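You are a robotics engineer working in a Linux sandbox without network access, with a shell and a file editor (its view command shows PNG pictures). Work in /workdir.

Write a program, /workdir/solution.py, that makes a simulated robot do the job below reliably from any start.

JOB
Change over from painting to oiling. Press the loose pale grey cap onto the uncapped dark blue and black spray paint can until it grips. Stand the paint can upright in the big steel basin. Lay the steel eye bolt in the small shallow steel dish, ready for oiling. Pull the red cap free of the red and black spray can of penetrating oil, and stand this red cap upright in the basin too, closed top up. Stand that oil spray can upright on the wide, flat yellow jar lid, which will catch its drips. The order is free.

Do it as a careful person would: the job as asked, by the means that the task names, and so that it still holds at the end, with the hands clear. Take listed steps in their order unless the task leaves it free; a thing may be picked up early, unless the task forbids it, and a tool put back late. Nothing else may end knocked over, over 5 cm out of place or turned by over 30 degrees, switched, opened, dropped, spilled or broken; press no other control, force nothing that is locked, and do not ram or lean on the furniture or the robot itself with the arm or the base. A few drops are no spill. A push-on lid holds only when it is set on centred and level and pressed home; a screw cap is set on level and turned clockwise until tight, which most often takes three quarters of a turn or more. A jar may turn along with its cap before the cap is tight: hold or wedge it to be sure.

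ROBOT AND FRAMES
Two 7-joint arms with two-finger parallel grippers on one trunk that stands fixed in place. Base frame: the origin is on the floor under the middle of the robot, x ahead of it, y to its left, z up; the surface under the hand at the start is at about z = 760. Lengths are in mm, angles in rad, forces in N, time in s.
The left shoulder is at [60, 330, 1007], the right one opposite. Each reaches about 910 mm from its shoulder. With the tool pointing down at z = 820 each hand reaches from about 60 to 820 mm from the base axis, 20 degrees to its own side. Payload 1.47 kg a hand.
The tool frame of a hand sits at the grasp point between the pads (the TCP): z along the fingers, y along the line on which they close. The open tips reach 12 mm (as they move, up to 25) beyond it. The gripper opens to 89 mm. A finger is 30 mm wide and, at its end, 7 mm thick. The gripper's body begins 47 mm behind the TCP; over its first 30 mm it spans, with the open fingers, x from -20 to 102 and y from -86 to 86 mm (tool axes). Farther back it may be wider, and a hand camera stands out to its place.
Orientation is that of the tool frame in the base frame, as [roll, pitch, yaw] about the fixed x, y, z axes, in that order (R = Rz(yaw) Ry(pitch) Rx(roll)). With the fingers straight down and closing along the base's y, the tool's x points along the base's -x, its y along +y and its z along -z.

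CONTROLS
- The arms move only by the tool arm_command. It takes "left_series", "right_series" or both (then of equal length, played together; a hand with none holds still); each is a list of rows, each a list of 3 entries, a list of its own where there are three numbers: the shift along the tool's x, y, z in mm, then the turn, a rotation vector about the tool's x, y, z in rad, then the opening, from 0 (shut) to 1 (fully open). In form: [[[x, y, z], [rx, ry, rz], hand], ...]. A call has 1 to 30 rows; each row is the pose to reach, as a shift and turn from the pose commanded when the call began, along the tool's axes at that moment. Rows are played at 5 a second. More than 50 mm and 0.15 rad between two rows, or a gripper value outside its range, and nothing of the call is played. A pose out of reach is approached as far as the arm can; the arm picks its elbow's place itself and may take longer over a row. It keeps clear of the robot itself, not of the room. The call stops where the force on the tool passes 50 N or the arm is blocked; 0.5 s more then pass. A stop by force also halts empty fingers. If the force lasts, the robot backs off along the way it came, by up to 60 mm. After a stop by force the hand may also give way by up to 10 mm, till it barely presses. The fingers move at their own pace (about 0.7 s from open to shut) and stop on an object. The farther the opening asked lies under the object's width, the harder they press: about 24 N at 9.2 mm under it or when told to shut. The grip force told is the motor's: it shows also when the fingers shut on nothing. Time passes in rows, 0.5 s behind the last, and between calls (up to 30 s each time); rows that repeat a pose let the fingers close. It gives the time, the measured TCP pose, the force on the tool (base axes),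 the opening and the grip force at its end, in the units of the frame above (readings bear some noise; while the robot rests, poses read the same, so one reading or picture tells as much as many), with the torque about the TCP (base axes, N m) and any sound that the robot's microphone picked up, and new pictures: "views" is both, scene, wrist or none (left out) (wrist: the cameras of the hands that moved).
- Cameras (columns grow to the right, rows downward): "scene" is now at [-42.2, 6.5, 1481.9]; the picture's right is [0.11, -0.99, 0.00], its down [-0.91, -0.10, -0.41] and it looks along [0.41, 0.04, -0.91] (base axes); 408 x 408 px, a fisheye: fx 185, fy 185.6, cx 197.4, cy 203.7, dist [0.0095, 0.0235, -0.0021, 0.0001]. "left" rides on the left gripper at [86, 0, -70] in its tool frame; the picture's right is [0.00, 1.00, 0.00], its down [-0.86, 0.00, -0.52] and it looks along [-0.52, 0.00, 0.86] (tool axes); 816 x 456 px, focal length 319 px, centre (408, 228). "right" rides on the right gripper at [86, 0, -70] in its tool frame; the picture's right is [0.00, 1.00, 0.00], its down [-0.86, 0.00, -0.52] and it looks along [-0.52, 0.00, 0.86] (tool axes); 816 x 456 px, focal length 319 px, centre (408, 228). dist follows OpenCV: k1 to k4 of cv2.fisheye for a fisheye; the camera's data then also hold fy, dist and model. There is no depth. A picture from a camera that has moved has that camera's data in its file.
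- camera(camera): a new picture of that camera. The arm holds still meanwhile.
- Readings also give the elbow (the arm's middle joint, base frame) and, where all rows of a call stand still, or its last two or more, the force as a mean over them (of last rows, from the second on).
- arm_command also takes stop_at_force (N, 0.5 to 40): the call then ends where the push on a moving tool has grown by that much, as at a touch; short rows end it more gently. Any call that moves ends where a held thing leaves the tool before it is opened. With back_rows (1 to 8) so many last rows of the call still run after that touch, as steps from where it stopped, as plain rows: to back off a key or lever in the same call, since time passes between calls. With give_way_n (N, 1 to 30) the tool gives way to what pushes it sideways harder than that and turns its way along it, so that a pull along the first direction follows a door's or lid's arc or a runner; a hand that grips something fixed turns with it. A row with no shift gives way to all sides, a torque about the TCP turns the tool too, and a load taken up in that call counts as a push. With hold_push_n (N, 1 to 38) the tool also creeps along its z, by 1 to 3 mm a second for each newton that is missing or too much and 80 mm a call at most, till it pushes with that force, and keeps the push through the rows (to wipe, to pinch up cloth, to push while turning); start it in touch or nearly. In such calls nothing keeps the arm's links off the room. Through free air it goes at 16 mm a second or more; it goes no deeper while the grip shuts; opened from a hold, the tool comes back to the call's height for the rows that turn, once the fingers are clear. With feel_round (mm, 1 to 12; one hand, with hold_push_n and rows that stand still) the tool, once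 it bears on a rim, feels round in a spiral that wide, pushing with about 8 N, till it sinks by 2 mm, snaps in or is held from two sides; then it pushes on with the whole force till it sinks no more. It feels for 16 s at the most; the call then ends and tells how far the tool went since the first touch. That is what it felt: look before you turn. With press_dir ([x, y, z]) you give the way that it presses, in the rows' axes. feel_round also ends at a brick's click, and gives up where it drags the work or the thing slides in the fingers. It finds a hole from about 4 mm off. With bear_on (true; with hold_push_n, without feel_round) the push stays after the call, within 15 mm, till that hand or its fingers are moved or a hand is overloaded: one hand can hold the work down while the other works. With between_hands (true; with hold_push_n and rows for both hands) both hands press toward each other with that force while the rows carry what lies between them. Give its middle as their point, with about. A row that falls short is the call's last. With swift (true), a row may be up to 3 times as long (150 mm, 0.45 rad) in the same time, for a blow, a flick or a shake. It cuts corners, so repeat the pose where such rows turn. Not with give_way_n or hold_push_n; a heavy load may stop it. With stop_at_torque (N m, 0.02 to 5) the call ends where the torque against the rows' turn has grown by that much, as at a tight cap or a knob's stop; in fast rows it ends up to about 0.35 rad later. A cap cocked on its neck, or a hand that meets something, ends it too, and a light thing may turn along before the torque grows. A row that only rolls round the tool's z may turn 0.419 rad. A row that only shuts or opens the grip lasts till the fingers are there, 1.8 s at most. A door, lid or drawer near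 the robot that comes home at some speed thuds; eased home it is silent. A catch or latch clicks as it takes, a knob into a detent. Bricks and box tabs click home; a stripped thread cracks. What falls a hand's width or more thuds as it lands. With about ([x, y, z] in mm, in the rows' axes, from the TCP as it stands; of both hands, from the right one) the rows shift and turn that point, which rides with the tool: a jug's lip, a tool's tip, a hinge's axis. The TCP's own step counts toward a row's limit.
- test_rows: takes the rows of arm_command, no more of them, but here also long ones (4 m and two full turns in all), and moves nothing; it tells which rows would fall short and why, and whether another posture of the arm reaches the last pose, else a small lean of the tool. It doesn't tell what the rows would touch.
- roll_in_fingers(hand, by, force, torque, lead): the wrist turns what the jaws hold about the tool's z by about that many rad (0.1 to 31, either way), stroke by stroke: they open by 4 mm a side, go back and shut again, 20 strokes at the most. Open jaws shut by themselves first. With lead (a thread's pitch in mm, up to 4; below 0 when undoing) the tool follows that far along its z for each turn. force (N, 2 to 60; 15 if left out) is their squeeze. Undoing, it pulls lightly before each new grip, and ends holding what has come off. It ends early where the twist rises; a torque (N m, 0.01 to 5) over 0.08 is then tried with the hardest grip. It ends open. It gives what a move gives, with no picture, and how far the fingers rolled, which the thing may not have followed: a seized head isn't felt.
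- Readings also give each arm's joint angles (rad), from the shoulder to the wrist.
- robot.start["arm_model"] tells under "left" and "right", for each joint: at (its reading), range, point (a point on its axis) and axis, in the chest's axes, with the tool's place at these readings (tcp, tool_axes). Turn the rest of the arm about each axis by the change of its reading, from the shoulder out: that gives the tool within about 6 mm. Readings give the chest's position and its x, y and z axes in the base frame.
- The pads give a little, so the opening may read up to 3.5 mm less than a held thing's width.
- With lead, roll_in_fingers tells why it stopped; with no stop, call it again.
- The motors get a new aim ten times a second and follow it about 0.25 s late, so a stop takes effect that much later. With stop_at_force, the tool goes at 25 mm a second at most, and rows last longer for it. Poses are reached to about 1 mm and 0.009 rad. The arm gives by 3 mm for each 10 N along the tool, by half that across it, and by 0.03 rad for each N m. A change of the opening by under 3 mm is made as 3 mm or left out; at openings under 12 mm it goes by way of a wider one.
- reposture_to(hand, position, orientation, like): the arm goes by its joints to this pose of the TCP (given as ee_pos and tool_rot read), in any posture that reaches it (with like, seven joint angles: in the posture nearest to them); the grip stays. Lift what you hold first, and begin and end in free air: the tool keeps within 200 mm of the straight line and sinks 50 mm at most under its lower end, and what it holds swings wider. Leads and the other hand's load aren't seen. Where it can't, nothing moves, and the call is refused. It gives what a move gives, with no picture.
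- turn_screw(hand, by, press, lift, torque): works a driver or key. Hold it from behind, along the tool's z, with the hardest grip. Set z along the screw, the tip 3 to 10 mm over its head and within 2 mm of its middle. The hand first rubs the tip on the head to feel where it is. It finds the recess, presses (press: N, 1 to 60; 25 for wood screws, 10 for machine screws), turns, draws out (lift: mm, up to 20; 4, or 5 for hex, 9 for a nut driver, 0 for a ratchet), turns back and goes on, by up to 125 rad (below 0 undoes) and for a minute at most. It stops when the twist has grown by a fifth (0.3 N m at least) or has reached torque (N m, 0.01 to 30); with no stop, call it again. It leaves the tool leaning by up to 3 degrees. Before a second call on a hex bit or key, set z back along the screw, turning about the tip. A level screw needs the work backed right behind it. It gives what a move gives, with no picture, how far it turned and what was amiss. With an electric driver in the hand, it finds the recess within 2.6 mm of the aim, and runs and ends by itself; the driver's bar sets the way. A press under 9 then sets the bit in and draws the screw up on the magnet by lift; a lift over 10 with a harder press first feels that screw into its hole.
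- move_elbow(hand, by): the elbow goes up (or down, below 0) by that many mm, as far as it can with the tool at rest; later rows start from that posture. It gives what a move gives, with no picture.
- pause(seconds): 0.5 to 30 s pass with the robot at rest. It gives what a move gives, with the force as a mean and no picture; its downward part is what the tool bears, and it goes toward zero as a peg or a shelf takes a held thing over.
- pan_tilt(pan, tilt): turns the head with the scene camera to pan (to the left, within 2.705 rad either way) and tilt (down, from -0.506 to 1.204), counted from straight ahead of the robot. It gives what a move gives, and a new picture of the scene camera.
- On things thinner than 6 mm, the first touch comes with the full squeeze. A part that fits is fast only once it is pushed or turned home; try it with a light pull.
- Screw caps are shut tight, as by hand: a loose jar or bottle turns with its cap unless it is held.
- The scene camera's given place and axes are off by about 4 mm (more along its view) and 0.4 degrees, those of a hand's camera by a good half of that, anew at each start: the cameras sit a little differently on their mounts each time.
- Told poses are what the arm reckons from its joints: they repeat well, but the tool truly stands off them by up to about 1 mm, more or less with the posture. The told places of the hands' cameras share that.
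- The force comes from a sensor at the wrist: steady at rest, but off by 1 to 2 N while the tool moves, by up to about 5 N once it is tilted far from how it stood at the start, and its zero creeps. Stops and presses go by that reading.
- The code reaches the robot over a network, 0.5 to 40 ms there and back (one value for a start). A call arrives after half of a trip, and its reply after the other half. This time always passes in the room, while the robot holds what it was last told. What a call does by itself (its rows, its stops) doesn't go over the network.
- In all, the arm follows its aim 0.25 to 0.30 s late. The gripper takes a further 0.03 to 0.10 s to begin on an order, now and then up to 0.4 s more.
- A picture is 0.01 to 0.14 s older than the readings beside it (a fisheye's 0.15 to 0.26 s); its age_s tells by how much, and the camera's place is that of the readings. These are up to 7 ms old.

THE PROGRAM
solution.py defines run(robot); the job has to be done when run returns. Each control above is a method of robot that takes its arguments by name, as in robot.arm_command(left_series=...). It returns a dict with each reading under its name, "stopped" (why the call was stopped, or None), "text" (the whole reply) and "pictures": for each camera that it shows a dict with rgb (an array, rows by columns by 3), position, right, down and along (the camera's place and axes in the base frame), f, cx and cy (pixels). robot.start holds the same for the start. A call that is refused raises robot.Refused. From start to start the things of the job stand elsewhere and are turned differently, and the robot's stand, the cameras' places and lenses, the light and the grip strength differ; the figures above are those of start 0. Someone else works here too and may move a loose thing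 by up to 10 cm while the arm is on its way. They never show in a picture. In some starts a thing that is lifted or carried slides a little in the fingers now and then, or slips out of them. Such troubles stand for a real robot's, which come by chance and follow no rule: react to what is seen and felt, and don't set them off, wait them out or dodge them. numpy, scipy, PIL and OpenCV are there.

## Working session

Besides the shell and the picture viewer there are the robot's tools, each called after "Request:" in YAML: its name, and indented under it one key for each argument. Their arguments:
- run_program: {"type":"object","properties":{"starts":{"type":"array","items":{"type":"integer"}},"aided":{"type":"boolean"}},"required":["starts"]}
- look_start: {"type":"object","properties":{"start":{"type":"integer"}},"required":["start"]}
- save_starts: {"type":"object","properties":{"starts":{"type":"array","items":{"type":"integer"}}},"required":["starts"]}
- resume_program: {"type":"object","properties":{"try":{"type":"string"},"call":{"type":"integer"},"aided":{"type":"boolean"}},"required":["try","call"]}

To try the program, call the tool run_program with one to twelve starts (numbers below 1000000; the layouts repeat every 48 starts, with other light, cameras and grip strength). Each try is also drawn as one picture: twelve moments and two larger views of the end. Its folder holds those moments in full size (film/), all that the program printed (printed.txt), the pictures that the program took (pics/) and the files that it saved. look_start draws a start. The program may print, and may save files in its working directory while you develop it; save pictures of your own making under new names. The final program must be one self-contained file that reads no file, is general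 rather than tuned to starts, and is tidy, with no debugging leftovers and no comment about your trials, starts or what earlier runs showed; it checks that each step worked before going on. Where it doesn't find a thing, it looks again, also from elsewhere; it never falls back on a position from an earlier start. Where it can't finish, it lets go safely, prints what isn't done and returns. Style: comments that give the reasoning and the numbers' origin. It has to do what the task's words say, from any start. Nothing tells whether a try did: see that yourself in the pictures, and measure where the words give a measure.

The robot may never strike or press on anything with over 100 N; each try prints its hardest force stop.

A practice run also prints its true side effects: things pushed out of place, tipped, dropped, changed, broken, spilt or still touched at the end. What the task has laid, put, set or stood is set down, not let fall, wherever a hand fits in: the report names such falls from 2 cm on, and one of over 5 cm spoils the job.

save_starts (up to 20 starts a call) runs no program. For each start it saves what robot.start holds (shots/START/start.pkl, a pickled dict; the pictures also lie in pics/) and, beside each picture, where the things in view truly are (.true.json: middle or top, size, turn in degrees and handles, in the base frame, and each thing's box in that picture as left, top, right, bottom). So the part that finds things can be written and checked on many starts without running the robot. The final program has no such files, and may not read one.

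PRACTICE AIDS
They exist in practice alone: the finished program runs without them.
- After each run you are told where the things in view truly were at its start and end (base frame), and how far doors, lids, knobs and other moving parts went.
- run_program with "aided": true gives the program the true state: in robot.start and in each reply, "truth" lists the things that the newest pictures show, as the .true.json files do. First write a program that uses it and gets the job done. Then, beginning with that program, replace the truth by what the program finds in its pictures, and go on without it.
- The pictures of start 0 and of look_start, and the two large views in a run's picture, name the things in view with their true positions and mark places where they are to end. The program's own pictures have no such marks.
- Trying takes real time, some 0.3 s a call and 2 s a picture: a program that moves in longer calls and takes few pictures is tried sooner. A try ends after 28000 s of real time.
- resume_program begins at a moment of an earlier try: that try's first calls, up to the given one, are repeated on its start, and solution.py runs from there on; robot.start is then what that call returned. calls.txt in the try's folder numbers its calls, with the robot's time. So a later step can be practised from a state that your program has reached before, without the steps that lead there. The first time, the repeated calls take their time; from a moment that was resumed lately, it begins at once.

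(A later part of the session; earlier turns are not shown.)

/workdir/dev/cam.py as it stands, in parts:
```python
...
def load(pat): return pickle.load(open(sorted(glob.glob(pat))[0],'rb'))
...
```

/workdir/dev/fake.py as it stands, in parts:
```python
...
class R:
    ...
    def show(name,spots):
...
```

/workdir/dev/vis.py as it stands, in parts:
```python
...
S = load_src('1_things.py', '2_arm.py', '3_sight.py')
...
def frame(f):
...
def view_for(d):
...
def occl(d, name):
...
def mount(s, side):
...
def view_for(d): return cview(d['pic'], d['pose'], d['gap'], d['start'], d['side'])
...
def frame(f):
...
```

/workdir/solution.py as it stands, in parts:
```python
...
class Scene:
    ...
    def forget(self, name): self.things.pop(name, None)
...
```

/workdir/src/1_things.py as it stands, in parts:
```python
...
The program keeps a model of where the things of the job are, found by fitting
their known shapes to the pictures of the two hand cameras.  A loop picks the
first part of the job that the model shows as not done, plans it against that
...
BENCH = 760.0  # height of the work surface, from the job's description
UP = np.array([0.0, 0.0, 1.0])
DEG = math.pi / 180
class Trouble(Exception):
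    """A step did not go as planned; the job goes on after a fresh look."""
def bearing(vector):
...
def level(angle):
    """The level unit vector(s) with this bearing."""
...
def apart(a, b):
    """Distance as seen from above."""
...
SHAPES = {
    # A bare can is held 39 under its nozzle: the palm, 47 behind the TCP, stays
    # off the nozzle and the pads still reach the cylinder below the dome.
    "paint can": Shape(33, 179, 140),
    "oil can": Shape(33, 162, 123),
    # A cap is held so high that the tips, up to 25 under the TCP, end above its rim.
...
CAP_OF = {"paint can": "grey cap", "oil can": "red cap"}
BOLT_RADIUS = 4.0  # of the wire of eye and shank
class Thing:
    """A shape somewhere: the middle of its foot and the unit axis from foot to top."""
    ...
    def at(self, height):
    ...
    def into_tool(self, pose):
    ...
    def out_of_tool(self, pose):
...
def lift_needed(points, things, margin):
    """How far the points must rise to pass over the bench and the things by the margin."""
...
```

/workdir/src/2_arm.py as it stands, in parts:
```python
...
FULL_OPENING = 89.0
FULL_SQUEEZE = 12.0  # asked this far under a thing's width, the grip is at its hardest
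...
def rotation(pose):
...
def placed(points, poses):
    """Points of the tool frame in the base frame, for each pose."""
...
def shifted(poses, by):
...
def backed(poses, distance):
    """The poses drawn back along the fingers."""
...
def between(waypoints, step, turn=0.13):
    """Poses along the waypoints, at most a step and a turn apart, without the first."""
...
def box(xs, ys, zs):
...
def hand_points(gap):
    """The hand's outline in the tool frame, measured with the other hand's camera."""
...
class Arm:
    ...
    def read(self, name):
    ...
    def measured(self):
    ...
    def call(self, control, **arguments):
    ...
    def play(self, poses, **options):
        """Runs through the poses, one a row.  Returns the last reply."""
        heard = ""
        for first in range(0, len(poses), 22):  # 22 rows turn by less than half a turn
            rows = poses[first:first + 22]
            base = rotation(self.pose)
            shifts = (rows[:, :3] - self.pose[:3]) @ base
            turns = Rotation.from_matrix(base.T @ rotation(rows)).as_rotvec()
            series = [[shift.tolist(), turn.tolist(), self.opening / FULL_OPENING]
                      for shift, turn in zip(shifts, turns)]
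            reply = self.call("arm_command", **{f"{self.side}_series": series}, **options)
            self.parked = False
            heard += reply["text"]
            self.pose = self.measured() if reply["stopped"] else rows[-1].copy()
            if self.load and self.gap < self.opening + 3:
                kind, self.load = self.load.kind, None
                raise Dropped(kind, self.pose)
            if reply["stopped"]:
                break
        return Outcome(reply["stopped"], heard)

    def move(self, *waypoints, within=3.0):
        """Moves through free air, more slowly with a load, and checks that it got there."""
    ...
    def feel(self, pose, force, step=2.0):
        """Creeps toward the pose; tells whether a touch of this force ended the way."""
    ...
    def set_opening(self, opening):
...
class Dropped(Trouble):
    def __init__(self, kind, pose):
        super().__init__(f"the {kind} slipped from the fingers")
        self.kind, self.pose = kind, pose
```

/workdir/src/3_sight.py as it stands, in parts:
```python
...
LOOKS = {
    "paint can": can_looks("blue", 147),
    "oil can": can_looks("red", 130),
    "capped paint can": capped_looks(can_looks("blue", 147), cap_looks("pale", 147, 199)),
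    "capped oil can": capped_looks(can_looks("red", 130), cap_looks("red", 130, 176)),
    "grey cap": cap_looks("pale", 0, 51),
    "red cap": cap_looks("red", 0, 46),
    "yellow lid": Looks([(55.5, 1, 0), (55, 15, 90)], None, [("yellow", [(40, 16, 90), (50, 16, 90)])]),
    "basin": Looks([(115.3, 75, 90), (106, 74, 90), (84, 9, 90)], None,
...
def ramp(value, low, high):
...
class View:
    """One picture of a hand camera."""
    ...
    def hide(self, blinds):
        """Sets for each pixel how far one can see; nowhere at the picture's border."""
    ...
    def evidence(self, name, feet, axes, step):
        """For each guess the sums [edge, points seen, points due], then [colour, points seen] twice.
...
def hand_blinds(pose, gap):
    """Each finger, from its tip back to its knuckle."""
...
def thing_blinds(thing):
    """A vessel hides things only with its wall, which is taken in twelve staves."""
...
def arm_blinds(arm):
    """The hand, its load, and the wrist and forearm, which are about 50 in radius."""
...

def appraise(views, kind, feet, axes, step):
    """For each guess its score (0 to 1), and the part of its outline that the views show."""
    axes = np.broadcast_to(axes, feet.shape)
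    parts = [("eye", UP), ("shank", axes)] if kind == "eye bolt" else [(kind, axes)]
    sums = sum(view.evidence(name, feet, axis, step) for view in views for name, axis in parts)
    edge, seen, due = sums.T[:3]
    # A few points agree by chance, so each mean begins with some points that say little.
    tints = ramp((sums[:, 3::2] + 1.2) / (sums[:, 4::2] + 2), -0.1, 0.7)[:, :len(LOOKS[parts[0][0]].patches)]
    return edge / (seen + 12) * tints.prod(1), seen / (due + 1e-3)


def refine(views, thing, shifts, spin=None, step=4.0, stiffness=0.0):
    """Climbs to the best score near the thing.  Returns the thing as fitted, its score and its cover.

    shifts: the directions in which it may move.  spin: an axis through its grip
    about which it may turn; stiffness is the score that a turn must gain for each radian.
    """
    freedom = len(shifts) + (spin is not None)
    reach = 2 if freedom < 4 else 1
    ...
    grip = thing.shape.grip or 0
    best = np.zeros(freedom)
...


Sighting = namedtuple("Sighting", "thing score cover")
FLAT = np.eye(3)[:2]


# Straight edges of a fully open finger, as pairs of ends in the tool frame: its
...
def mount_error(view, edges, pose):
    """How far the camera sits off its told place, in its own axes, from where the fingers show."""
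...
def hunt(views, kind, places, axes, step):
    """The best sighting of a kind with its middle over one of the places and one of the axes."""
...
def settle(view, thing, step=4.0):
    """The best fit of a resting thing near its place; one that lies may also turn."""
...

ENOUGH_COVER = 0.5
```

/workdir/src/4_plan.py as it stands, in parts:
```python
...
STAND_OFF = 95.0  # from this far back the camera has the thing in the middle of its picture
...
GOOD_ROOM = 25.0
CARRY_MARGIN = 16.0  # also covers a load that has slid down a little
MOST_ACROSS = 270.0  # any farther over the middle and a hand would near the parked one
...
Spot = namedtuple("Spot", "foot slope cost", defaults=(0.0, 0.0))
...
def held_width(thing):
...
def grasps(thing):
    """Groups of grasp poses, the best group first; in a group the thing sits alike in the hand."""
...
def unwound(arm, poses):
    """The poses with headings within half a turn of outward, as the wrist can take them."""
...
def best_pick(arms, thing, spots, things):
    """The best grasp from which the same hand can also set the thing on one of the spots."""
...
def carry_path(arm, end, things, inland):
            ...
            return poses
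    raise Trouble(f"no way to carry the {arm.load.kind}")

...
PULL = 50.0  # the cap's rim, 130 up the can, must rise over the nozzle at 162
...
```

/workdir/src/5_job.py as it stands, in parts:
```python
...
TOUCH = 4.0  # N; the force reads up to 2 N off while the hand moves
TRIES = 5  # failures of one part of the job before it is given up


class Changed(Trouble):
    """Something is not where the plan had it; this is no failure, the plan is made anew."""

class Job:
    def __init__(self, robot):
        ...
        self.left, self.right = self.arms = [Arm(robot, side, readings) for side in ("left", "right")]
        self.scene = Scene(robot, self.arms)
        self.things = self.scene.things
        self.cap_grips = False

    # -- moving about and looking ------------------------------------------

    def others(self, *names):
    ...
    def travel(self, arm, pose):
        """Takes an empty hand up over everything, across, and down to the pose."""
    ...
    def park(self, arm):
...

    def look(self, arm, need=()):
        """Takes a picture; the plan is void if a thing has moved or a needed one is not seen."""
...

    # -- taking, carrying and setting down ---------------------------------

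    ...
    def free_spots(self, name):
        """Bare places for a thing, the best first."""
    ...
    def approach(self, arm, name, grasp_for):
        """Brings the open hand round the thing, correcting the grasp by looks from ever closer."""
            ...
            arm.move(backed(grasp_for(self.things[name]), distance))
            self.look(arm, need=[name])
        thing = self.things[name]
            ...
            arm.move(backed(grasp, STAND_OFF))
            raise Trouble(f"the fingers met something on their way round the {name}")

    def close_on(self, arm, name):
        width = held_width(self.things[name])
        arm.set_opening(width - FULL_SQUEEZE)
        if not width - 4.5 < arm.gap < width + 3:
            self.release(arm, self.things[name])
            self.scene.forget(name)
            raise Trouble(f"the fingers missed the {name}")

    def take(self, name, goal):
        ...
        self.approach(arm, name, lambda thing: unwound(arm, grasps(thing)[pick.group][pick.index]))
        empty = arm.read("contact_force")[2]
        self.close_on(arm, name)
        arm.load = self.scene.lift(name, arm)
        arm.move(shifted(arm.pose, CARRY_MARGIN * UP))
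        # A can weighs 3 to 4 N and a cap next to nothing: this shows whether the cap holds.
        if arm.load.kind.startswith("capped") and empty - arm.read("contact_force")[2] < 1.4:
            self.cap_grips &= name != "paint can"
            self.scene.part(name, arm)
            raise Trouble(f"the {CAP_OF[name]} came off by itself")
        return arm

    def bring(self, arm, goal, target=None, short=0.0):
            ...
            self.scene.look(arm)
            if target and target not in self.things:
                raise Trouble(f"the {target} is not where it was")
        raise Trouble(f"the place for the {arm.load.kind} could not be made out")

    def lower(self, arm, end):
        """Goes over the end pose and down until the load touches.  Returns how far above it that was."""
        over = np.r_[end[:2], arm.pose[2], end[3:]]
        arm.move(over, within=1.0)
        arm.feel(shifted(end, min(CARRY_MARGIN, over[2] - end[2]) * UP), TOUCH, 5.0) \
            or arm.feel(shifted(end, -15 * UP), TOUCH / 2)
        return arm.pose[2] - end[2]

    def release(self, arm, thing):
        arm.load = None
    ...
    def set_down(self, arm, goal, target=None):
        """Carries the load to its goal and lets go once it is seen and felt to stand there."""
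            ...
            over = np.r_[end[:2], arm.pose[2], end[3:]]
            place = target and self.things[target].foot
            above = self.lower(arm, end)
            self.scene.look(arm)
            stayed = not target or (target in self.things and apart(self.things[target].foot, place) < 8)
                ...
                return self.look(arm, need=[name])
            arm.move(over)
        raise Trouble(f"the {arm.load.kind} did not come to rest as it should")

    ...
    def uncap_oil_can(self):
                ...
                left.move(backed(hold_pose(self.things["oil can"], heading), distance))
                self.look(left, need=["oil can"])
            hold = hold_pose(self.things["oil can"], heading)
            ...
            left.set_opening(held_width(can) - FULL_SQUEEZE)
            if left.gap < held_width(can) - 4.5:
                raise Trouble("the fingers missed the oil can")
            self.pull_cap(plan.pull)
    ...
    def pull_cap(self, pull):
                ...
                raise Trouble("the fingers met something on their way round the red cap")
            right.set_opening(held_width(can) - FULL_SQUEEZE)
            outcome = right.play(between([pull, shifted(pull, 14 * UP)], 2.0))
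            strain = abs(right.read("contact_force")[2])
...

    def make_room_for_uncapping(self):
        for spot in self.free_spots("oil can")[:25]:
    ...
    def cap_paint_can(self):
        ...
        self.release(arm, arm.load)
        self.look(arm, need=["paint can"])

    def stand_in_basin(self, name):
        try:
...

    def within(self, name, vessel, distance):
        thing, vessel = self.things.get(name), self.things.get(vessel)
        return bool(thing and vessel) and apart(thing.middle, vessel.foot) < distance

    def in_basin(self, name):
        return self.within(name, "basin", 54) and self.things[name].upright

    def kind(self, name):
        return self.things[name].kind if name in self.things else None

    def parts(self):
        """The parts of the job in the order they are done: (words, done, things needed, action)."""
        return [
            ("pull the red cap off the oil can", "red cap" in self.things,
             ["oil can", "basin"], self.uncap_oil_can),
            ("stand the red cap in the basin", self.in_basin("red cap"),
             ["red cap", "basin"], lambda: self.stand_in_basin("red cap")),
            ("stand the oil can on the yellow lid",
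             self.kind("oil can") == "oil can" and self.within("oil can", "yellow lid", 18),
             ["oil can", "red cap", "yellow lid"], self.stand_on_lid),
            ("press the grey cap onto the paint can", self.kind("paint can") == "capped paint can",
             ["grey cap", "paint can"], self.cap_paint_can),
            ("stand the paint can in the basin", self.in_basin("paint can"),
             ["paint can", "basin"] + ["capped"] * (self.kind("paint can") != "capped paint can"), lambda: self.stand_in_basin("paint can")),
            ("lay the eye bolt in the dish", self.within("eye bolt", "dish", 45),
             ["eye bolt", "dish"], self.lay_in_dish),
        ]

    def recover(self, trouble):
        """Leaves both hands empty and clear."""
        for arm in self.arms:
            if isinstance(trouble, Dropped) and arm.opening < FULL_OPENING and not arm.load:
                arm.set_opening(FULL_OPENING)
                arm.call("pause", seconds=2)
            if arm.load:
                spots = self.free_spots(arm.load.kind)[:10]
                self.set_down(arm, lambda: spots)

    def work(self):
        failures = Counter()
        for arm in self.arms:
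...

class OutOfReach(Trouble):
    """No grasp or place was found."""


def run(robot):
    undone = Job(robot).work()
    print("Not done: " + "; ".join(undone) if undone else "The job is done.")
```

View /workdir/dev/m1.png

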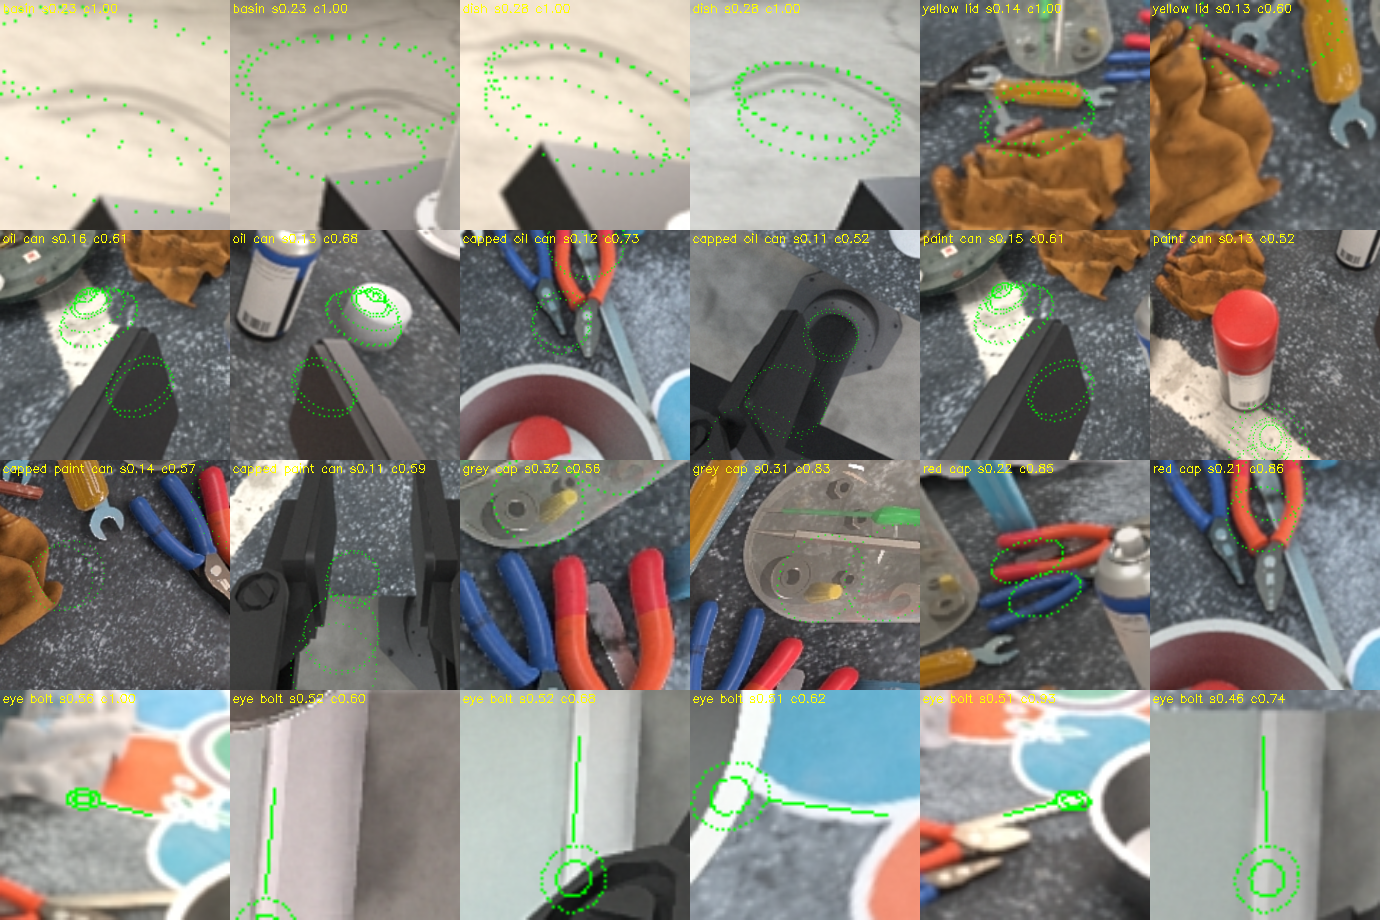

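```bash
cd /workdir/dev && cat > t16.py <<'E'
from vis import *
from multiprocessing import Pool
cv2.setNumThreads(1)
def parts(v,foot,ax):
    o=[]
    for k,f,a in(('eye',foot,S.UP),('shank',foot,ax),('shank',foot+57*ax,ax)):
        e=v.evidence(k,f[None],a,1)[0]; o+=[e[0]/(e[1]+8), e[3]/max(e[4],1)]
    ray=foot-v.place
    return o+[np.linalg.norm(ray),np.degrees(np.arccos(-ray[2]/np.linalg.norm(ray)))]
def job(a):
    f,foot,ax=a; d=frame(f); v=view_for(d); v.hide(occl(d,'eye bolt')); return parts(v,foot,ax)
if __name__=='__main__':
    R=[(r[0],r[3],r[4]) for r in pickle.load(open('/tmp/R.pkl','rb')) if r[2]=='eye bolt' and r[7]>0.5]
    F=sorted([r for r in pickle.load(open('/tmp/FP.pkl','rb')) if r[1]=='eye bolt'],key=lambda r:-r[2])
    A=np.array(Pool(2).map(job,R)); B=np.array(Pool(2).map(job,[(r[0],r[4],r[5]) for r in F]))
    print('eye tint shank tint beyond tint dist angle'); print(np.percentile(A,[0,2,10,50,90,100],axis=0)); print(B[:25])
E
python t16.py
```

```text
eye tint shank tint beyond tint dist angle
[[  0.14   0.     0.2    0.5   -0.27   0.   153.75   2.44]
 [  0.36   0.65   0.35   0.66  -0.17   0.   161.66   7.91]
 [  0.45   0.93   0.41   0.86  -0.09   0.   194.47  14.46]
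 [  0.54   1.     0.54   1.    -0.     0.01 388.7   28.99]
 [  0.61   1.     0.71   1.     0.06   0.13 558.11  48.53]
 [  0.67   1.     0.79   1.     0.22   1.   763.03  60.2 ]]
[[  0.27   0.55   0.75   0.85   0.22   0.75 887.99  57.7 ]
 [ -0.16   1.     0.63   1.     0.51   1.   810.94  53.25]
 [ -0.07   0.66   0.69   0.95   0.46   0.64 661.53  43.51]
 [  0.06   0.72   0.6    1.    -0.07   0.43 534.79  49.06]
 [  0.28   0.74   0.63   1.     0.25   0.71 864.95  56.6 ]
 [  0.04   0.54   0.66   0.71   0.     0.08 662.44  43.08]
 [ -0.09   0.     0.62   0.54   0.55   0.59 806.79  53.2 ]
 [  0.15   0.87   0.59   1.     0.25   0.8  408.68  30.12]
 [ -0.     1.     0.52   0.8    0.29   0.66 737.06  49.1 ]
 [  0.36   0.83   0.47   1.     0.26   0.57 567.17  31.17]
 [  0.14   0.66   0.62   0.95   0.26   0.75 951.17  60.34]
 [  0.06   0.78   0.58   1.     0.17   1.   372.06  22.56]
 [  0.33   0.77   0.46   0.87   0.09   0.23 507.97  18.72]
 [  0.25   0.57   0.52   0.82   0.18   0.71 865.25  56.83]
 [  0.33   0.65   0.48   0.96   0.     0.   613.3   37.69]
 [  0.32   0.59   0.48   0.89   0.     0.   612.76  37.52]
 [  0.16   0.23   0.54   0.89   0.1    0.24 506.98  43.5 ]
 [  0.34   0.75   0.45   0.93   0.     0.   612.92  37.68]
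 [  0.33   0.67   0.44   0.88   0.     0.   696.54  46.43]
 [  0.22   0.38   0.51   1.    -0.01   0.15 465.62  40.92]
 [  0.21   0.84   0.52   1.    -0.14   0.51 612.41  53.9 ]
 [  0.15   0.74   0.47   1.     0.03   0.   553.23  53.18]
 [  0.14   0.64   0.47   0.84   0.12   0.05 390.31  22.45]
 [  0.26   0.67   0.55   0.54   0.51   0.11 703.23  47.02]
 [  0.24   0.73   0.55   0.49   0.38   0.32 431.6   33.07]]
```

```bash
cd /workdir && grep -h "in hand" runs/01*/printed.txt | sort | uniq -c | sort -k4,5 -k1,1nr | awk '{print}' | head -50; grep -h "press " runs/01*/printed.txt | grep -v Next | head -30
```

```text
      1       in hand oil can off by [-1.  -0.3  2.6] tilt 0
      1       in hand oil can off by [-4.8  0.5 17.2] tilt 0
      1       in hand red cap off by [-0.9  0.3 -2.9] tilt 1
      1       in hand red cap off by [-4.1 -0.6 -1.3] tilt 1
   press 1.597387824696625 [ 0.1 -0.5  0.8] [ 1.   0.4 -1.4] True stopped in row 12 (right hand): the force on the tool changed by as much as was asked; the commanded pose now lies on the row's line, as far along as the tool got 28.1
   press 2.0994626129629523 [-0.6  0.1  0.1] [ 0.3 -0.5 -1.5] True stopped in row 10 (left hand): the force on the tool changed by as much as was asked; the commanded pose now lies on the row's line, as far along as the tool got 28.2
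   press 1.701232402631831 [-0.5 -0.1 -0.2] [ 1.5  1.1 -2.1] True stopped in row 14 (right hand): the force on the tool changed by as much as was asked; the commanded pose now lies on the row's line, as far along as the tool got 22.3
   press 1.6997358871853976 [-1.  -0.4  0.5] [ 1.   2.  -7.4] True stopped in row 16 (right hand): the force on the tool changed by as much as was asked; the commanded pose now lies on the row's line, as far along as the tool got 20.8
   press 0.39908709153974087 [ 0.4  0.1 -0.1] [ 1.2  0.3 -1.3] True 21.4
   press 1.1991342838884975 [-3.2  0.8 14.8] [ 1.1 -2.1 -8.8] True 19.9
   press 1.7005110109867019 [-0.1 -0.3  0.1] [ 1.1  0.3 -1.2] True 23.0
   press 1.3009432747847995 [-1.4  0.1  0.1] [ 1.2  0.  -1.1] True 28.1
   press 1.9013904077808093 [-0.7 -0.7  0.8] [ 0.9  1.6 -1.5] True 28.1
   press 1.400253153671656 [-0.6 -0.3  0. ] [ 0.7  0.1 -1.1] True 27.7
   press 1.7055986841915 [ 1.3 -0.6 -0.3] [ 0.8 -0.3 -1.2] True 28.3
   press 1.3000293747247724 [ 0.1 -0.1  0.7] [ 0.8 -0.8 -1.3] True 27.9
   press 1.5002185485519703 [ 0.3  0.  -0.1] [ 0.9  0.7 -1.1] True 28.1
   press 1.5993978169956335 [-1.2  0.4  0.8] [ 0.1 -0.2 -1.3] True 28.0
   press 1.400390246957386 [ 0.8 -0.7  0.2] [ 0.3 -0.2 -2.3] True 21.6
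   press 1.4003143587352724 [ 0.4 -0.3  0.7] [ 1.1  0.9 -1.4] True 27.5
```

```bash
cd /workdir && python - <<'E'
s=open('/workdir/src/3_sight.py').read()
a=s.index('def appraise('); b=s.index('def refine(')
s=s[:a]+'''def appraise(views, kind, feet, axes, step):
    """For each guess its score (0 to 1), and the part of its outline that the views show."""
    if kind == "eye bolt":  # any bright line passes for a shank, so the weaker part decides
        eye, shank = appraise(views, "eye", feet, UP, step), appraise(views, "shank", feet, axes, step)
        return 0.8 * np.minimum(eye[0], shank[0]) + 0.1 * (eye[0] + shank[0]), (eye[1] + shank[1]) / 2
    sums = sum(view.evidence(kind, feet, axes, step) for view in views)
    edge, seen, due = sums.T[:3]
    # A few points agree by chance, so each mean begins with some points that say little.
    tints = ramp((sums[:, 3::2] + 1.2) / (sums[:, 4::2] + 2), -0.1, 0.7)[:, :len(LOOKS[kind].patches)]
    return edge / (seen + 8) * tints.prod(1), seen / (due + 1e-3)


'''+s[b:]
s=s.replace('''

ENOUGH_COVER = 0.5
''','\n\n')
s=s.replace('''FLAT = np.eye(3)[:2]
''','''FLAT = np.eye(3)[:2]
ENOUGH_COVER = 0.5
''')
open('/workdir/src/3_sight.py','w').write(s)
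E
cat > src/3b_scene.py <<'E'
# ---------------------------------------------------------------------------
# The scene: where the things are, as far as the pictures have shown
# ---------------------------------------------------------------------------

# In the order of the search: what others stand on or in comes first, then what hides most.
NAMES = ("basin", "dish", "yellow lid", "oil can", "paint can", "red cap", "grey cap", "eye bolt")
# A thing in plain view scores 0.35 to 0.8, tools and floor that resemble one up to 0.33, bare bench 0.1.
FOUND, KEPT = 0.34, 0.2
NEAR = 130.0  # someone else moves a thing by 100 at the most


def name_of(kind):
    return kind.removeprefix("capped ")


class Scene:
    def __init__(self, arms):
        self.arms = arms
        self.things = {}  # by name; a held thing is its arm's load instead
        self.lost = set()  # not where `things` has them; they count as obstacles there till found
        self.seen = set()  # in the last picture
        self.ground = []  # places that are known to be bench, since a thing stood there
        self.finger_edges = {arm.side: [] for arm in arms}
        self.mount = {arm.side: np.zeros(3) for arm in arms}

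    def known(self, but=None):
        return {name: thing for name, thing in self.things.items() if name not in self.lost and name != but}

    def missing(self):
        present = [*self.known().values(), *(arm.load for arm in self.arms if arm.load)]
        kinds = {thing.kind for thing in present}
        due = [name for name in NAMES if name not in CAP_OF.values()] + [CAP_OF[k] for k in CAP_OF if k in kinds]
        return [name for name in NAMES if name in due and name not in map(name_of, kinds)]

    def put(self, thing):
        name = name_of(thing.kind)
        self.things[name] = thing
        self.lost.discard(name)
        if name != thing.kind:
            self.things.pop(CAP_OF[name], None)
        return name

    def look(self, arm):
        """Takes a picture and brings everything that it shows up to date.  Returns the view."""
        picture = arm.call("camera", camera=arm.side)["pictures"][arm.side]
        pose = arm.measured()
        other, = (other for other in self.arms if other is not arm)
        view = View(picture, hand_blinds(pose, arm.gap) + arm_blinds(other))
        # The open fingers stay put in the picture while the rest changes, so a few pictures add up.
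        edges = self.finger_edges[arm.side]
        if len(edges) < 5 and arm.gap > FULL_OPENING - 1:
            edges.append(view.edges[0])
            self.mount[arm.side] = mount_error(view, sum(edges), pose)
        view.place += self.mount[arm.side] @ view.axes
        if arm.load:
            self.follow_load(view, arm)
            view.blinds.append(arm.load.out_of_tool(pose).points())
        self.seen = {name for name in NAMES if name in self.things and self.follow(view, name)}
        return view

    def follow_load(self, view, arm):
        """Measures how the load sits in the fingers, as it may have slid down between them."""
        if arm.load.kind == "eye bolt":  # too thin to slide without falling
            return
        pose = arm.measured()
        load, turn = arm.load.out_of_tool(pose), rotation(pose)
        view.hide([])
        feet = load.foot - np.arange(-9, 37, 3)[:, None] * UP
        load.foot = feet[np.argmax(appraise([view], load.kind, feet, load.axis, 2.0)[0])]
        fit = refine([view], load, turn.T, turn[:, 1], step=2.0, stiffness=1.0)
        if fit.score > KEPT:
            arm.load = fit.thing.into_tool(pose)

    def follow(self, view, name):
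        """Fits a thing at its last place, or else near by.  Tells whether the view shows it."""
        old = self.things[name]
        self.hide([view], name)
        fit = settle(view, old)
        if fit.cover < 0.3:
            return False
        if fit.score < FOUND:
            near = self.find([view], name, old.middle, NEAR)
            fit = near if near.score > max(FOUND, 1.3 * fit.score) else fit
        if fit.score < KEPT:
            if fit.cover > 0.6:
                self.lost.add(name)
            return False
        # A ray is off by up to 0.012 rad.  Where it runs flat that is much along
        # the bench, and only a shift of twice as much is taken for true.
        ray = old.middle - view.place
        slack, way = 0.012 * (ray @ ray) / max(-ray[2], 1), level(bearing(ray))
        shift = (fit.thing.foot - old.foot) @ way
        if slack > 7 and abs(shift) < 2 * slack:
            fit.thing.foot -= shift * way
        self.put(fit.thing)
        return True

    def hide(self, views, name):
        blinds = [blind for thing in self.known(but=name).values() for blind in thing_blinds(thing)]
        for view in views:
            view.hide(blinds)

    def places(self, name, around, radius, step):
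        """A grid of the places where a thing could stand: on the bench, the lid or a vessel's floor."""
        span = np.arange(-radius, radius, step)
        grid = box(around[0] + span, around[1] + span, [BENCH])
        grid = grid[(apart(grid, around) < radius) & (grid[:, 0] > 100)]
        shape = SHAPES[name]
        for other in self.known(but=name).values():
            distance = apart(grid, other.middle)
            if other.shape.floor and not shape.floor:
                grid[distance < other.shape.radius, 2] = BENCH + other.shape.floor
            elif bool(other.shape.floor) == bool(shape.floor) and other.kind != "eye bolt":
                grid = grid[distance > other.shape.radius + shape.radius - 15]
        return grid

    def find(self, views, name, around, radius):
        """The best sighting of a thing within the radius, in any of its states."""
        self.hide(views, name)
        if name == "eye bolt":
            places = self.places(name, around, radius, 4.0) + BOLT_RADIUS * UP
            return hunt(views, name, places, level(np.arange(36) * 10 * DEG), 4.0)
        places = self.places(name, around, radius, 8.0)
        found = [hunt(views, kind, places, UP[None], 8.0) for kind in SHAPES if name_of(kind) == name]
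        return max(found, key=lambda sighting: sighting.score)

    def search(self, views):
        """Seeks what is missing all over the area within the hands' reach."""
        for name in NAMES:
            if name in self.missing():
                best = self.find(views, name, [300, 100], 750)
                if best.score > FOUND:
                    self.put(best.thing)


E
python - <<'E'
s=open('/workdir/src/5_job.py').read()
def rep(a,b,cnt=1):
    global s
    assert s.count(a)>=1,a
    s=s.replace(a,b)
rep("self.scene = Scene(robot, self.arms)","self.scene = Scene(self.arms)")
rep('''        self.cap_grips = False

''','''        self.cap_grips = False
        self.fallen = set()  # wherever these landed, they are yet to be set down by hand

''')
a=s.index('    def look(self, arm, need'); b=s.index('    # -- taking, carrying')
s=s[:a]+'''    def look(self, arm, need=None):
        """Takes a picture; the plan is void if a thing has moved or the needed one is not seen."""
        before = dict(self.things)
        self.scene.look(arm)
        if need and need not in self.scene.seen:
            self.scene.lost.add(need)
            raise Trouble(f"the {need} is not where it was")
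        for name, new in self.things.items():
            if new.kind != before[name].kind or np.linalg.norm(new.middle - before[name].middle) > 20:
                raise Changed(f"the {name} has moved")

    def survey(self, views=()):
        """Looks over the bench with each hand, and from more places as long as something is missing."""
        views = list(views)
        for index, (x, y, height, lean) in enumerate(VIEWPOINTS):
            if index and not self.scene.missing():
                break
            for arm in self.arms:
                self.travel(arm, np.array([x, arm.sign * y, BENCH + height, 0, lean * DEG, 0]))
                views.append(self.scene.look(arm))
            self.scene.search(views)
        self.scene.ground += [point[:2] for thing in self.scene.known().values() for point in thing.points()]

'''+s[b:]
rep('''TRIES = 5''','''# For a hand on its own side: x, y, height over the bench and lean.  From the first
# the two cameras see all that is in reach; the others look behind things.
VIEWPOINTS = (500, 220, 380, 35), (650, 80, 330, 30), (380, 60, 330, 20), (470, 450, 330, 25)
TRIES = 5''')
rep("need=[name]","need=name"); rep('need=["oil can"]','need="oil can"'); rep('need=["paint can"]','need="paint can"')
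rep('''            raise Trouble(f"the fingers met something on their way round the {name}")
''','''            raise Trouble(f"the fingers met something on their way round the {name}")
        if name != "eye bolt":  # shutting on a can that was moved meanwhile could knock it over
            try:
                self.look(arm, need=name)
            except Trouble:
                arm.move(backed(grasp, STAND_OFF))
                raise
''')
rep('''        if not width - 4.5 < arm.gap < width + 3:
            self.release(arm, self.things[name])
            self.scene.forget(name)
''','''        if not arm.opening + 3 < arm.gap < width + 3:
            self.release(arm, self.things[name])
            self.scene.lost.add(name)
''')
rep('''        arm.load = self.scene.lift(name, arm)
        arm.move(shifted(arm.pose, CARRY_MARGIN * UP))
''','''        self.lift(name, arm)
        arm.move(shifted(arm.pose, CARRY_MARGIN * UP))
''')
rep('''            self.scene.part(name, arm)
            raise Trouble(f"the {CAP_OF[name]} came off by itself")
        return arm
''','''            self.leave_can(name, arm, foot)
            raise Trouble(f"the {CAP_OF[name]} came off by itself")
        self.scene.look(arm)
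        return arm

    def lift(self, name, arm):
        arm.load = self.things.pop(name).into_tool(arm.measured())
        arm.load.foot[1] -= arm.load.at(arm.load.shape.grip)[1]  # the fingers have centred it
        self.fallen.discard(name)

    def leave_can(self, name, arm, foot):
        """Notes that the hand holds only the cap, and that its can stands bare."""
        can, cap = arm.load, CAP_OF[name]
        self.scene.put(Thing(name, foot))
        arm.load = Thing(cap, can.at(can.shape.length - SHAPES[cap].length), can.axis)
''')
rep('''        empty = arm.read("contact_force")[2]
''','''        foot, empty = self.things[name].foot, arm.read("contact_force")[2]
''')
rep('''            if target and target not in self.things:
''','''            if target in self.scene.lost:
''')
a=s.index('    def lower(self'); b=s.index('    def release(')
s=s[:a]+'''    def lower(self, arm, end):
        """Goes over the end pose and down; tells whether the load touched."""
        arm.move(np.r_[end[:2], arm.pose[2], end[3:]], within=1.0)
        close = shifted(end, min(12, arm.pose[2] - end[2]) * UP)
        return arm.feel(close, TOUCH, 5.0) or arm.feel(shifted(end, -15 * UP), TOUCH / 2)

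'''+s[b:]
a=s.index('            place = target and'); b=s.index('            arm.move(over)\n        raise Trouble(f"the {arm.load.kind} did not')
s=s[:a]+'''            floor, before = arm.load.out_of_tool(end).foot[2], self.things.get(target)
            touched = self.lower(arm, end)
            self.scene.look(arm)
            thing = arm.load.out_of_tool(arm.pose)
            stayed = not target or (target not in self.scene.lost and apart(self.things[target].foot, before.foot) < 10)
            if touched and stayed and abs(thing.foot[2] - floor) < 10:
                axis = UP if thing.upright else level(bearing(thing.axis))
                name = self.scene.put(Thing(thing.kind, [*thing.foot[:2], floor], axis))
                self.release(arm, thing)
                return self.look(arm, need=name)
'''+s[b:]
rep('''            if left.gap < held_width(can) - 4.5:
''','''            if left.gap < left.opening + 3:
''')
a=s.index('            outcome = right.play(between([pull'); b=s.index('    def make_room_for_uncapping')
s=s[:a]+'''            # The two arms together give about 2 mm for each newton, so the way must be long.
            outcome = right.play(between([pull, shifted(pull, 0.8 * PULL * UP)], 2.0))
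            if outcome.stopped or abs(right.read("contact_force")[2] - empty) > 5:
                right.move(pull)
                raise Trouble("the red cap did not come free")
            if right.gap < right.opening + 3:
                self.scene.lost.add("oil can")
                raise Trouble("the fingers lost the red cap")
        except Trouble:
            right.set_opening(FULL_OPENING)
            right.move(off)
            raise
        right.load = self.things["oil can"].into_tool(pull)
        self.leave_can("oil can", right, [*pull[:2], can.foot[2]])
        right.move(shifted(pull, (PULL + 15) * UP))

'''+s[b:]
rep('''            right.set_opening(held_width(can) - FULL_SQUEEZE)
''','''            empty = right.read("contact_force")[2]
            right.set_opening(held_width(can) - FULL_SQUEEZE)
''')
a=s.index('        above = self.lower(arm, end)\n        if above < -6'); b=s.index('    def stand_in_basin')
s=s[:a]+'''        can = self.things["paint can"]
        over = np.r_[end[:2], arm.pose[2], end[3:]]
        arm.move(over)
        self.scene.look(arm)  # a last check, for the cap's rim must not come down on the nozzle
        if "paint can" in self.scene.lost or apart(self.things["paint can"].foot, can.foot) > 8:
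            raise Changed("the paint can has moved")
        if not self.lower(arm, end) or not -7 < arm.pose[2] - end[2] < 12:
            arm.move(over)
            raise Trouble("the cap did not go over the paint can's dome")
        # The cap snaps on at about 12 N; pushed much harder, it would slide in the fingers.
        outcome = arm.play(between([arm.pose, shifted(arm.pose, -24 * UP)], 1.5), stop_at_force=17)
        self.cap_grips = "snap" in outcome.text
        self.scene.put(Thing("capped paint can", can.foot))
        self.release(arm, arm.load)
        self.look(arm, need="paint can")

    def press_cap_home(self):
        """Presses with the fingertips on a cap that sits on its can but was not heard to snap."""
        pick = best_pick(self.arms, self.things["paint can"], [Spot(self.things["paint can"].foot)],
                         self.others("paint can"))
        if pick is None:
            raise OutOfReach("no hand can press on the grey cap")
        arm = pick.arm
        self.approach(arm, "paint can", lambda can: unwound(arm, grasps(can)[pick.group][pick.index]))
        can, press = self.things["paint can"], arm.pose
        arm.move(backed(press, STAND_OFF))
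        arm.set_opening(25)
        points = placed(hand_points(25), press)
        tips = points[points[:, 2] < points[:, 2].min() + 1].mean(0)
        press = shifted(press, can.at(can.shape.length) - tips)
        arm.move(shifted(press, 15 * UP), within=1.0)
        pressed = arm.feel(shifted(press, -18 * UP), 28, 1.5)
        arm.move(shifted(press, 50 * UP))
        if not pressed:
            raise Trouble("the fingertips missed the grey cap")
        self.cap_grips = True  # lifting the can by its cap puts this to the test

'''+s[b:]
a=s.index('    def within(self')
s=s[:a]+'''    def within(self, name, vessel, distance):
        known = self.scene.known()
        return (name in known and vessel in known and name not in self.fallen
                and apart(known[name].middle, known[vessel].foot) < distance)

    def in_basin(self, name):
        return self.within(name, "basin", 56) and self.things[name].upright

    def parts(self):
        """The parts of the job, in the order in which they are best done."""
        known = self.scene.known()
        kinds = {thing.kind for thing in known.values()}
        capped = "capped paint can" in kinds and self.cap_grips

        def have(*wanted):
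            return kinds.issuperset(wanted)

        return [
            Part("pull the red cap off the oil can", have("oil can"),
                 have("capped oil can", "basin"), self.uncap_oil_can),
            Part("stand the red cap in the basin", self.in_basin("red cap"),
                 have("red cap", "basin"), lambda: self.stand_in_basin("red cap")),
            Part("stand the oil can on the yellow lid", have("oil can") and self.within("oil can", "yellow lid", 18),
                 have("oil can", "yellow lid"), self.stand_on_lid),
            Part("set the grey cap on the paint can", have("capped paint can"),
                 have("grey cap", "paint can"), self.cap_paint_can),
            Part("press the grey cap home", capped, have("capped paint can"), self.press_cap_home),
            Part("stand the paint can in the basin", self.in_basin("paint can"),
                 capped and have("basin"), lambda: self.stand_in_basin("paint can")),
            Part("lay the eye bolt in the dish", self.within("eye bolt", "dish", 45),
                 have("eye bolt", "dish"), self.lay_in_dish),
        ]

    # -- the whole ---------------------------------------------------------

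    def empty_hands(self):
        """Sets down whatever is held: on a free spot, or if that fails where the hand is."""
        for arm in self.arms:
            if arm.load:
                spots = self.free_spots(name_of(arm.load.kind))[:10]
                self.attempt(lambda: self.set_down(arm, lambda: spots))
            if arm.load:
                arm.feel(shifted(arm.pose, (lift_needed(placed(arm.points(), arm.pose), [], 0) - 5) * UP), TOUCH)
                self.release(arm, arm.load)

    def attempt(self, action):
        """Returns the trouble that the action met, if any."""
        try:
            return action() and None
        except Trouble as trouble:
            print(f"  {trouble}")
            if isinstance(trouble, Dropped):
                self.fallen.add(name_of(trouble.kind))
                trouble.arm.set_opening(FULL_OPENING)
                trouble.arm.call("pause", seconds=2)  # time for it to come to rest
            return trouble

    def begin(self):
        views = [self.scene.look(arm) for arm in self.arms]
        for arm in self.arms:
            self.park(arm)
        self.survey(views)

    def work(self):
        """Does the job.  Returns the parts that are not done."""
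        failures, put_off = Counter(), Counter()
        self.attempt(self.begin)
        surveyed = True
        for _ in range(ROUNDS):
            todo = [part for part in self.parts() if part.ready and not part.done and failures[part.words] < TRIES]
            if not surveyed and (not todo or self.scene.missing() and failures["search"] < TRIES):
                surveyed = not self.attempt(self.survey)
                failures["search"] += bool(self.scene.missing())
                continue
            if not todo:
                break
            part = min(todo, key=lambda part: put_off[part.words])
            print(f"Next: {part.words}")
            trouble, surveyed = self.attempt(part.action), False
            failures[part.words] += bool(trouble) and not isinstance(trouble, (Changed, Dropped))
            put_off[part.words] += isinstance(trouble, OutOfReach)  # another part may clear the way
            self.attempt(self.empty_hands)
        for arm in self.arms:
            self.attempt(lambda: self.park(arm))
        return [part.words for part in self.parts() if not part.done]


def run(robot):
    undone = Job(robot).work()
    print("Not done: " + "; ".join(undone) if undone else "The job is done.")
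'''
rep('''class Job:''','''class OutOfReach(Trouble):
    """No grasp or place was found."""


Part = namedtuple("Part", "words done ready action")


class Job:''')
rep('''TRIES = 5  # failures of one part of the job before it is given up
''','''TRIES = 5  # failures of one part of the job before it is given up
ROUNDS = 50  # the job takes 6 or 7 when nothing goes wrong
''')
open('/workdir/src/5_job.py','w').write(s)

s=open('/workdir/src/2_arm.py').read()
rep("raise Dropped(kind, self.pose)","raise Dropped(kind, self)")
rep('''    def __init__(self, kind, pose):
        super().__init__(f"the {kind} slipped from the fingers")
        self.kind, self.pose = kind, pose
''','''    def __init__(self, kind, arm):
        super().__init__(f"the {kind} slipped from the fingers")
        self.kind, self.arm = kind, arm
''')
open('/workdir/src/2_arm.py','w').write(s)
s=open('/workdir/src/4_plan.py').read()
rep("CARRY_MARGIN = 16.0  # also covers a load that has slid down a little","CARRY_MARGIN = 28.0  # also covers a load that slides down in the fingers, by up to 20")
rep('raise Trouble(f"no way to carry','raise Trouble(f"no way to carry')
open('/workdir/src/4_plan.py','w').write(s)
E
cat > dev/watch.py <<'E'


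import pickle as _pickle, time as _time
_TN = {'spray can': 'paint can', 'penetrating oil can': 'oil can', 'eye bolt': 'eye bolt', 'steel basin': 'basin', 'steel parts dish': 'dish', 'yellow jar lid': 'yellow lid'}
def _true(truth):
    out = {}
    for t in truth or []:
        n = _TN.get(t['name'])
        if t['name'] == 'lid': n = 'grey cap' if abs(min(t['size']) - 51) < 2.5 else 'red cap'
        if n: out[n] = t
    return out
_look, _settle, _refine, _find = Scene.look, settle, refine, Scene.find
_k = [0]; _notes = []
def _centre(t):
    n = name_of(t.kind)
    return t.at(26.5 if n == 'eye bolt' else SHAPES[n].length / 2)
def _wlook(self, arm):
    t0 = _time.process_time(); _k[0] += 1; _notes.clear()
    before = {n: (t.kind, t.foot.copy(), t.axis.copy()) for n, t in self.things.items()}; lost0 = set(self.lost)
    loads0 = {a.side: a.load and (a.load.kind, a.load.foot.copy(), a.load.axis.copy()) for a in self.arms}
    view = _look(self, arm); R = arm.readings; T = _true(R.get('truth'))
    P = dict(R['pictures'][arm.side]); P.pop('rgb')
    _pickle.dump({'cam': P, 'side': arm.side, 'truth': T, 'mount': self.mount[arm.side], 'before': before, 'lost0': lost0, 'loads0': loads0,
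                  'poses': {a.side: a.measured() for a in self.arms}, 'gaps': {a.side: a.gap for a in self.arms},
                  'joints': {a.side: a.read('joint angles') for a in self.arms},
                  'loads': {a.side: a.load and (a.load.kind, a.load.foot, a.load.axis) for a in self.arms},
                  'things': {n: (t.kind, t.foot, t.axis) for n, t in self.things.items()}}, open(f'v{_k[0]:03d}.pkl', 'wb'))
    cv2.imwrite(f'v{_k[0]:03d}.png', R['pictures'][arm.side]['rgb'][..., ::-1])
    errs = [f"{n}:{np.linalg.norm(_centre(t) - T[n]['centre']):.0f}" for n, t in self.things.items() if n in T and n in self.seen]
    if arm.load and name_of(arm.load.kind) in T:
        l = arm.load.out_of_tool(arm.measured()); errs.append(f"LOAD {(_centre(l) - T[name_of(l.kind)]['centre']) @ rotation(arm.measured())} tilt {np.degrees(np.arccos(min(1, l.axis[2]))):.1f}")
    print(f'{_n[0]} V{_k[0]:03d} cpu{_time.process_time() - t0:.1f}', ' '.join(_notes), '| ERR', ' '.join(errs), '| LOST' if self.lost else '', *self.lost, file=_log, flush=True)
    return view
def _wfollow(self, view, name, _f=Scene.follow):
    self.hide([view], name); s = _settle(view, self.things[name]); r = _f(self, view, name)
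    if s.cover > 0.2: _notes.append(f'{name[:5]}={s.score:.2f}/{s.cover:.1f}')
    return r
def _wfind(self, views, name, around, radius):
    r = _find(self, views, name, around, radius)
    if radius > 200 or r.score > FOUND: print(f'{_n[0]}   FIND', name, radius, len(views), r.thing and (r.thing.kind, r.thing.foot, r.thing.axis), f'{r.score:.2f}', file=_log, flush=True)
    return r
def _wrefine(views, thing, shifts, spin=None, step=4.0, stiffness=0.0):
    r = _refine(views, thing, shifts, spin, step, stiffness)
    if stiffness: _notes.append(f'HAND={r.score:.2f}/{r.cover:.1f}')
    return r
Scene.look, Scene.follow, Scene.find, refine = _wlook, _wfollow, _wfind, _wrefine
_print = print
def print(*a, **k):
    _print(*a, **k)
    if 'file' not in k: _print(_n[0], '##', *a, file=_log, flush=True)
E
cat > dev/build.sh <<'E'
cd /workdir && cat src/1_things.py src/2_arm.py src/3_sight.py src/3b_scene.py src/4_plan.py src/5_job.py > dev/final.py
if [ "$1" = final ]; then cp dev/final.py solution.py; else cat dev/final.py dev/log.py dev/watch.py $1 > solution.py; fi
python -m pyflakes solution.py 2>/dev/null | head; python -c "import ast;ast.parse(open('/workdir/solution.py').read())"
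E
sh dev/build.sh; grep -n "forget\|scene.lift\|scene.part\|self.kind(" src/5_job.py
```

```text
(no output)
```

Request:
run_program:
  starts: [0]
  aided: true

```text
start 0: the program ran to its end; ended at 433 s after 286 calls; force stops 0; side effects: none; picture: runs/015_start0/film.png
truly, at the start (base frame, mm): spray can middle [688.0, 6.0, 849.0], turned -165.0 degrees; steel basin middle [520.0, -280.0, 797.0], turned -90.0 degrees; eye bolt middle [527.0, 45.0, 764.0], turned 80.0 degrees; steel parts dish middle [426.0, 524.0, 781.0], turned 21.0 degrees; penetrating oil can middle [690.0, 126.0, 841.0], turned 79.0 degrees; lid middle [690.0, 126.0, 913.0], turned 79.0 degrees; yellow jar lid middle [630.0, 300.0, 768.0], turned -90.0 degrees; lid middle [450.0, -50.0, 786.0], turned -90.0 degrees
truly, at the end (base frame, mm): spray can middle [477.0, -280.0, 853.0], turned 178.0 degrees; steel basin middle [520.0, -280.0, 797.0], turned -90.0 degrees; eye bolt middle [427.0, 526.0, 778.0], turned 30.0 degrees; steel parts dish middle [426.0, 524.0, 781.0], turned 21.0 degrees; penetrating oil can middle [691.0, 125.0, 841.0], turned 79.0 degrees; lid middle [563.0, -280.0, 787.0], turned 29.0 degrees; yellow jar lid middle [630.0, 300.0, 768.0], turned -90.0 degrees; lid middle [477.0, -280.0, 937.0], turned -107.0 degrees; parts case latch middle [557.0, 766.0, 810.0], turned to -0.0 degrees (shut 0.0, open 90.0)
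truly, parts that move: parts case latch turns from 0 (shut) to 90 (open) degrees: -0 at the start, -0 to -0 on the way, -0 at the end; top middle drawer unit drawer slides from 0 (shut) to 455 (open) mm: 0 at the start, 0 to 0 on the way, 0 at the end; green motor shaft turns from 0 (shut) to 360 (open) degrees: -0 at the start, -0 to -0 on the way, -0 at the end; second middle drawer unit drawer slides from 0 (shut) to 455 (open) mm: 0 at the start, 0 to 0 on the way, 0 at the end; blue pliers handle turns from 0 (shut) to 32 (open) degrees: 0 at the start, 0 to 0 on the way, 0 at the end; red pliers handle turns from 0 (shut) to 32 (open) degrees: -0 at the start, -0 to -0 on the way, -0 at the end; third middle drawer unit drawer slides from 0 (shut) to 455 (open) mm: 0 at the start, 0 to 0 on the way, 0 at the end; top left drawer unit drawer slides from 0 (shut) to 455 (open) mm: 0 at the start, 0 to 0 on the way, 0 at the end
Next: pull the red cap off the oil can
  no way to carry the red cap
  no way to carry the red cap
Next: pull the red cap off the oil can
  no way to carry the red cap
  no way to carry the red cap
Next: pull the red cap off the oil can
Next: stand the oil can on the yellow lid
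  the oil can is not where it was
Next: stand the oil can on the yellow lid
  the oil can is not where it was
Next: stand the oil can on the yellow lid
  the oil can is not where it was
Next: stand the oil can on the yellow lid
  the oil can is not where it was
Next: stand the oil can on the yellow lid
  the oil can is not where it was
Next: set the grey cap on the paint can
Next: stand the paint can in the basin
Next: lay the eye bolt in the dish
Not done: stand the oil can on the yellow lid
```

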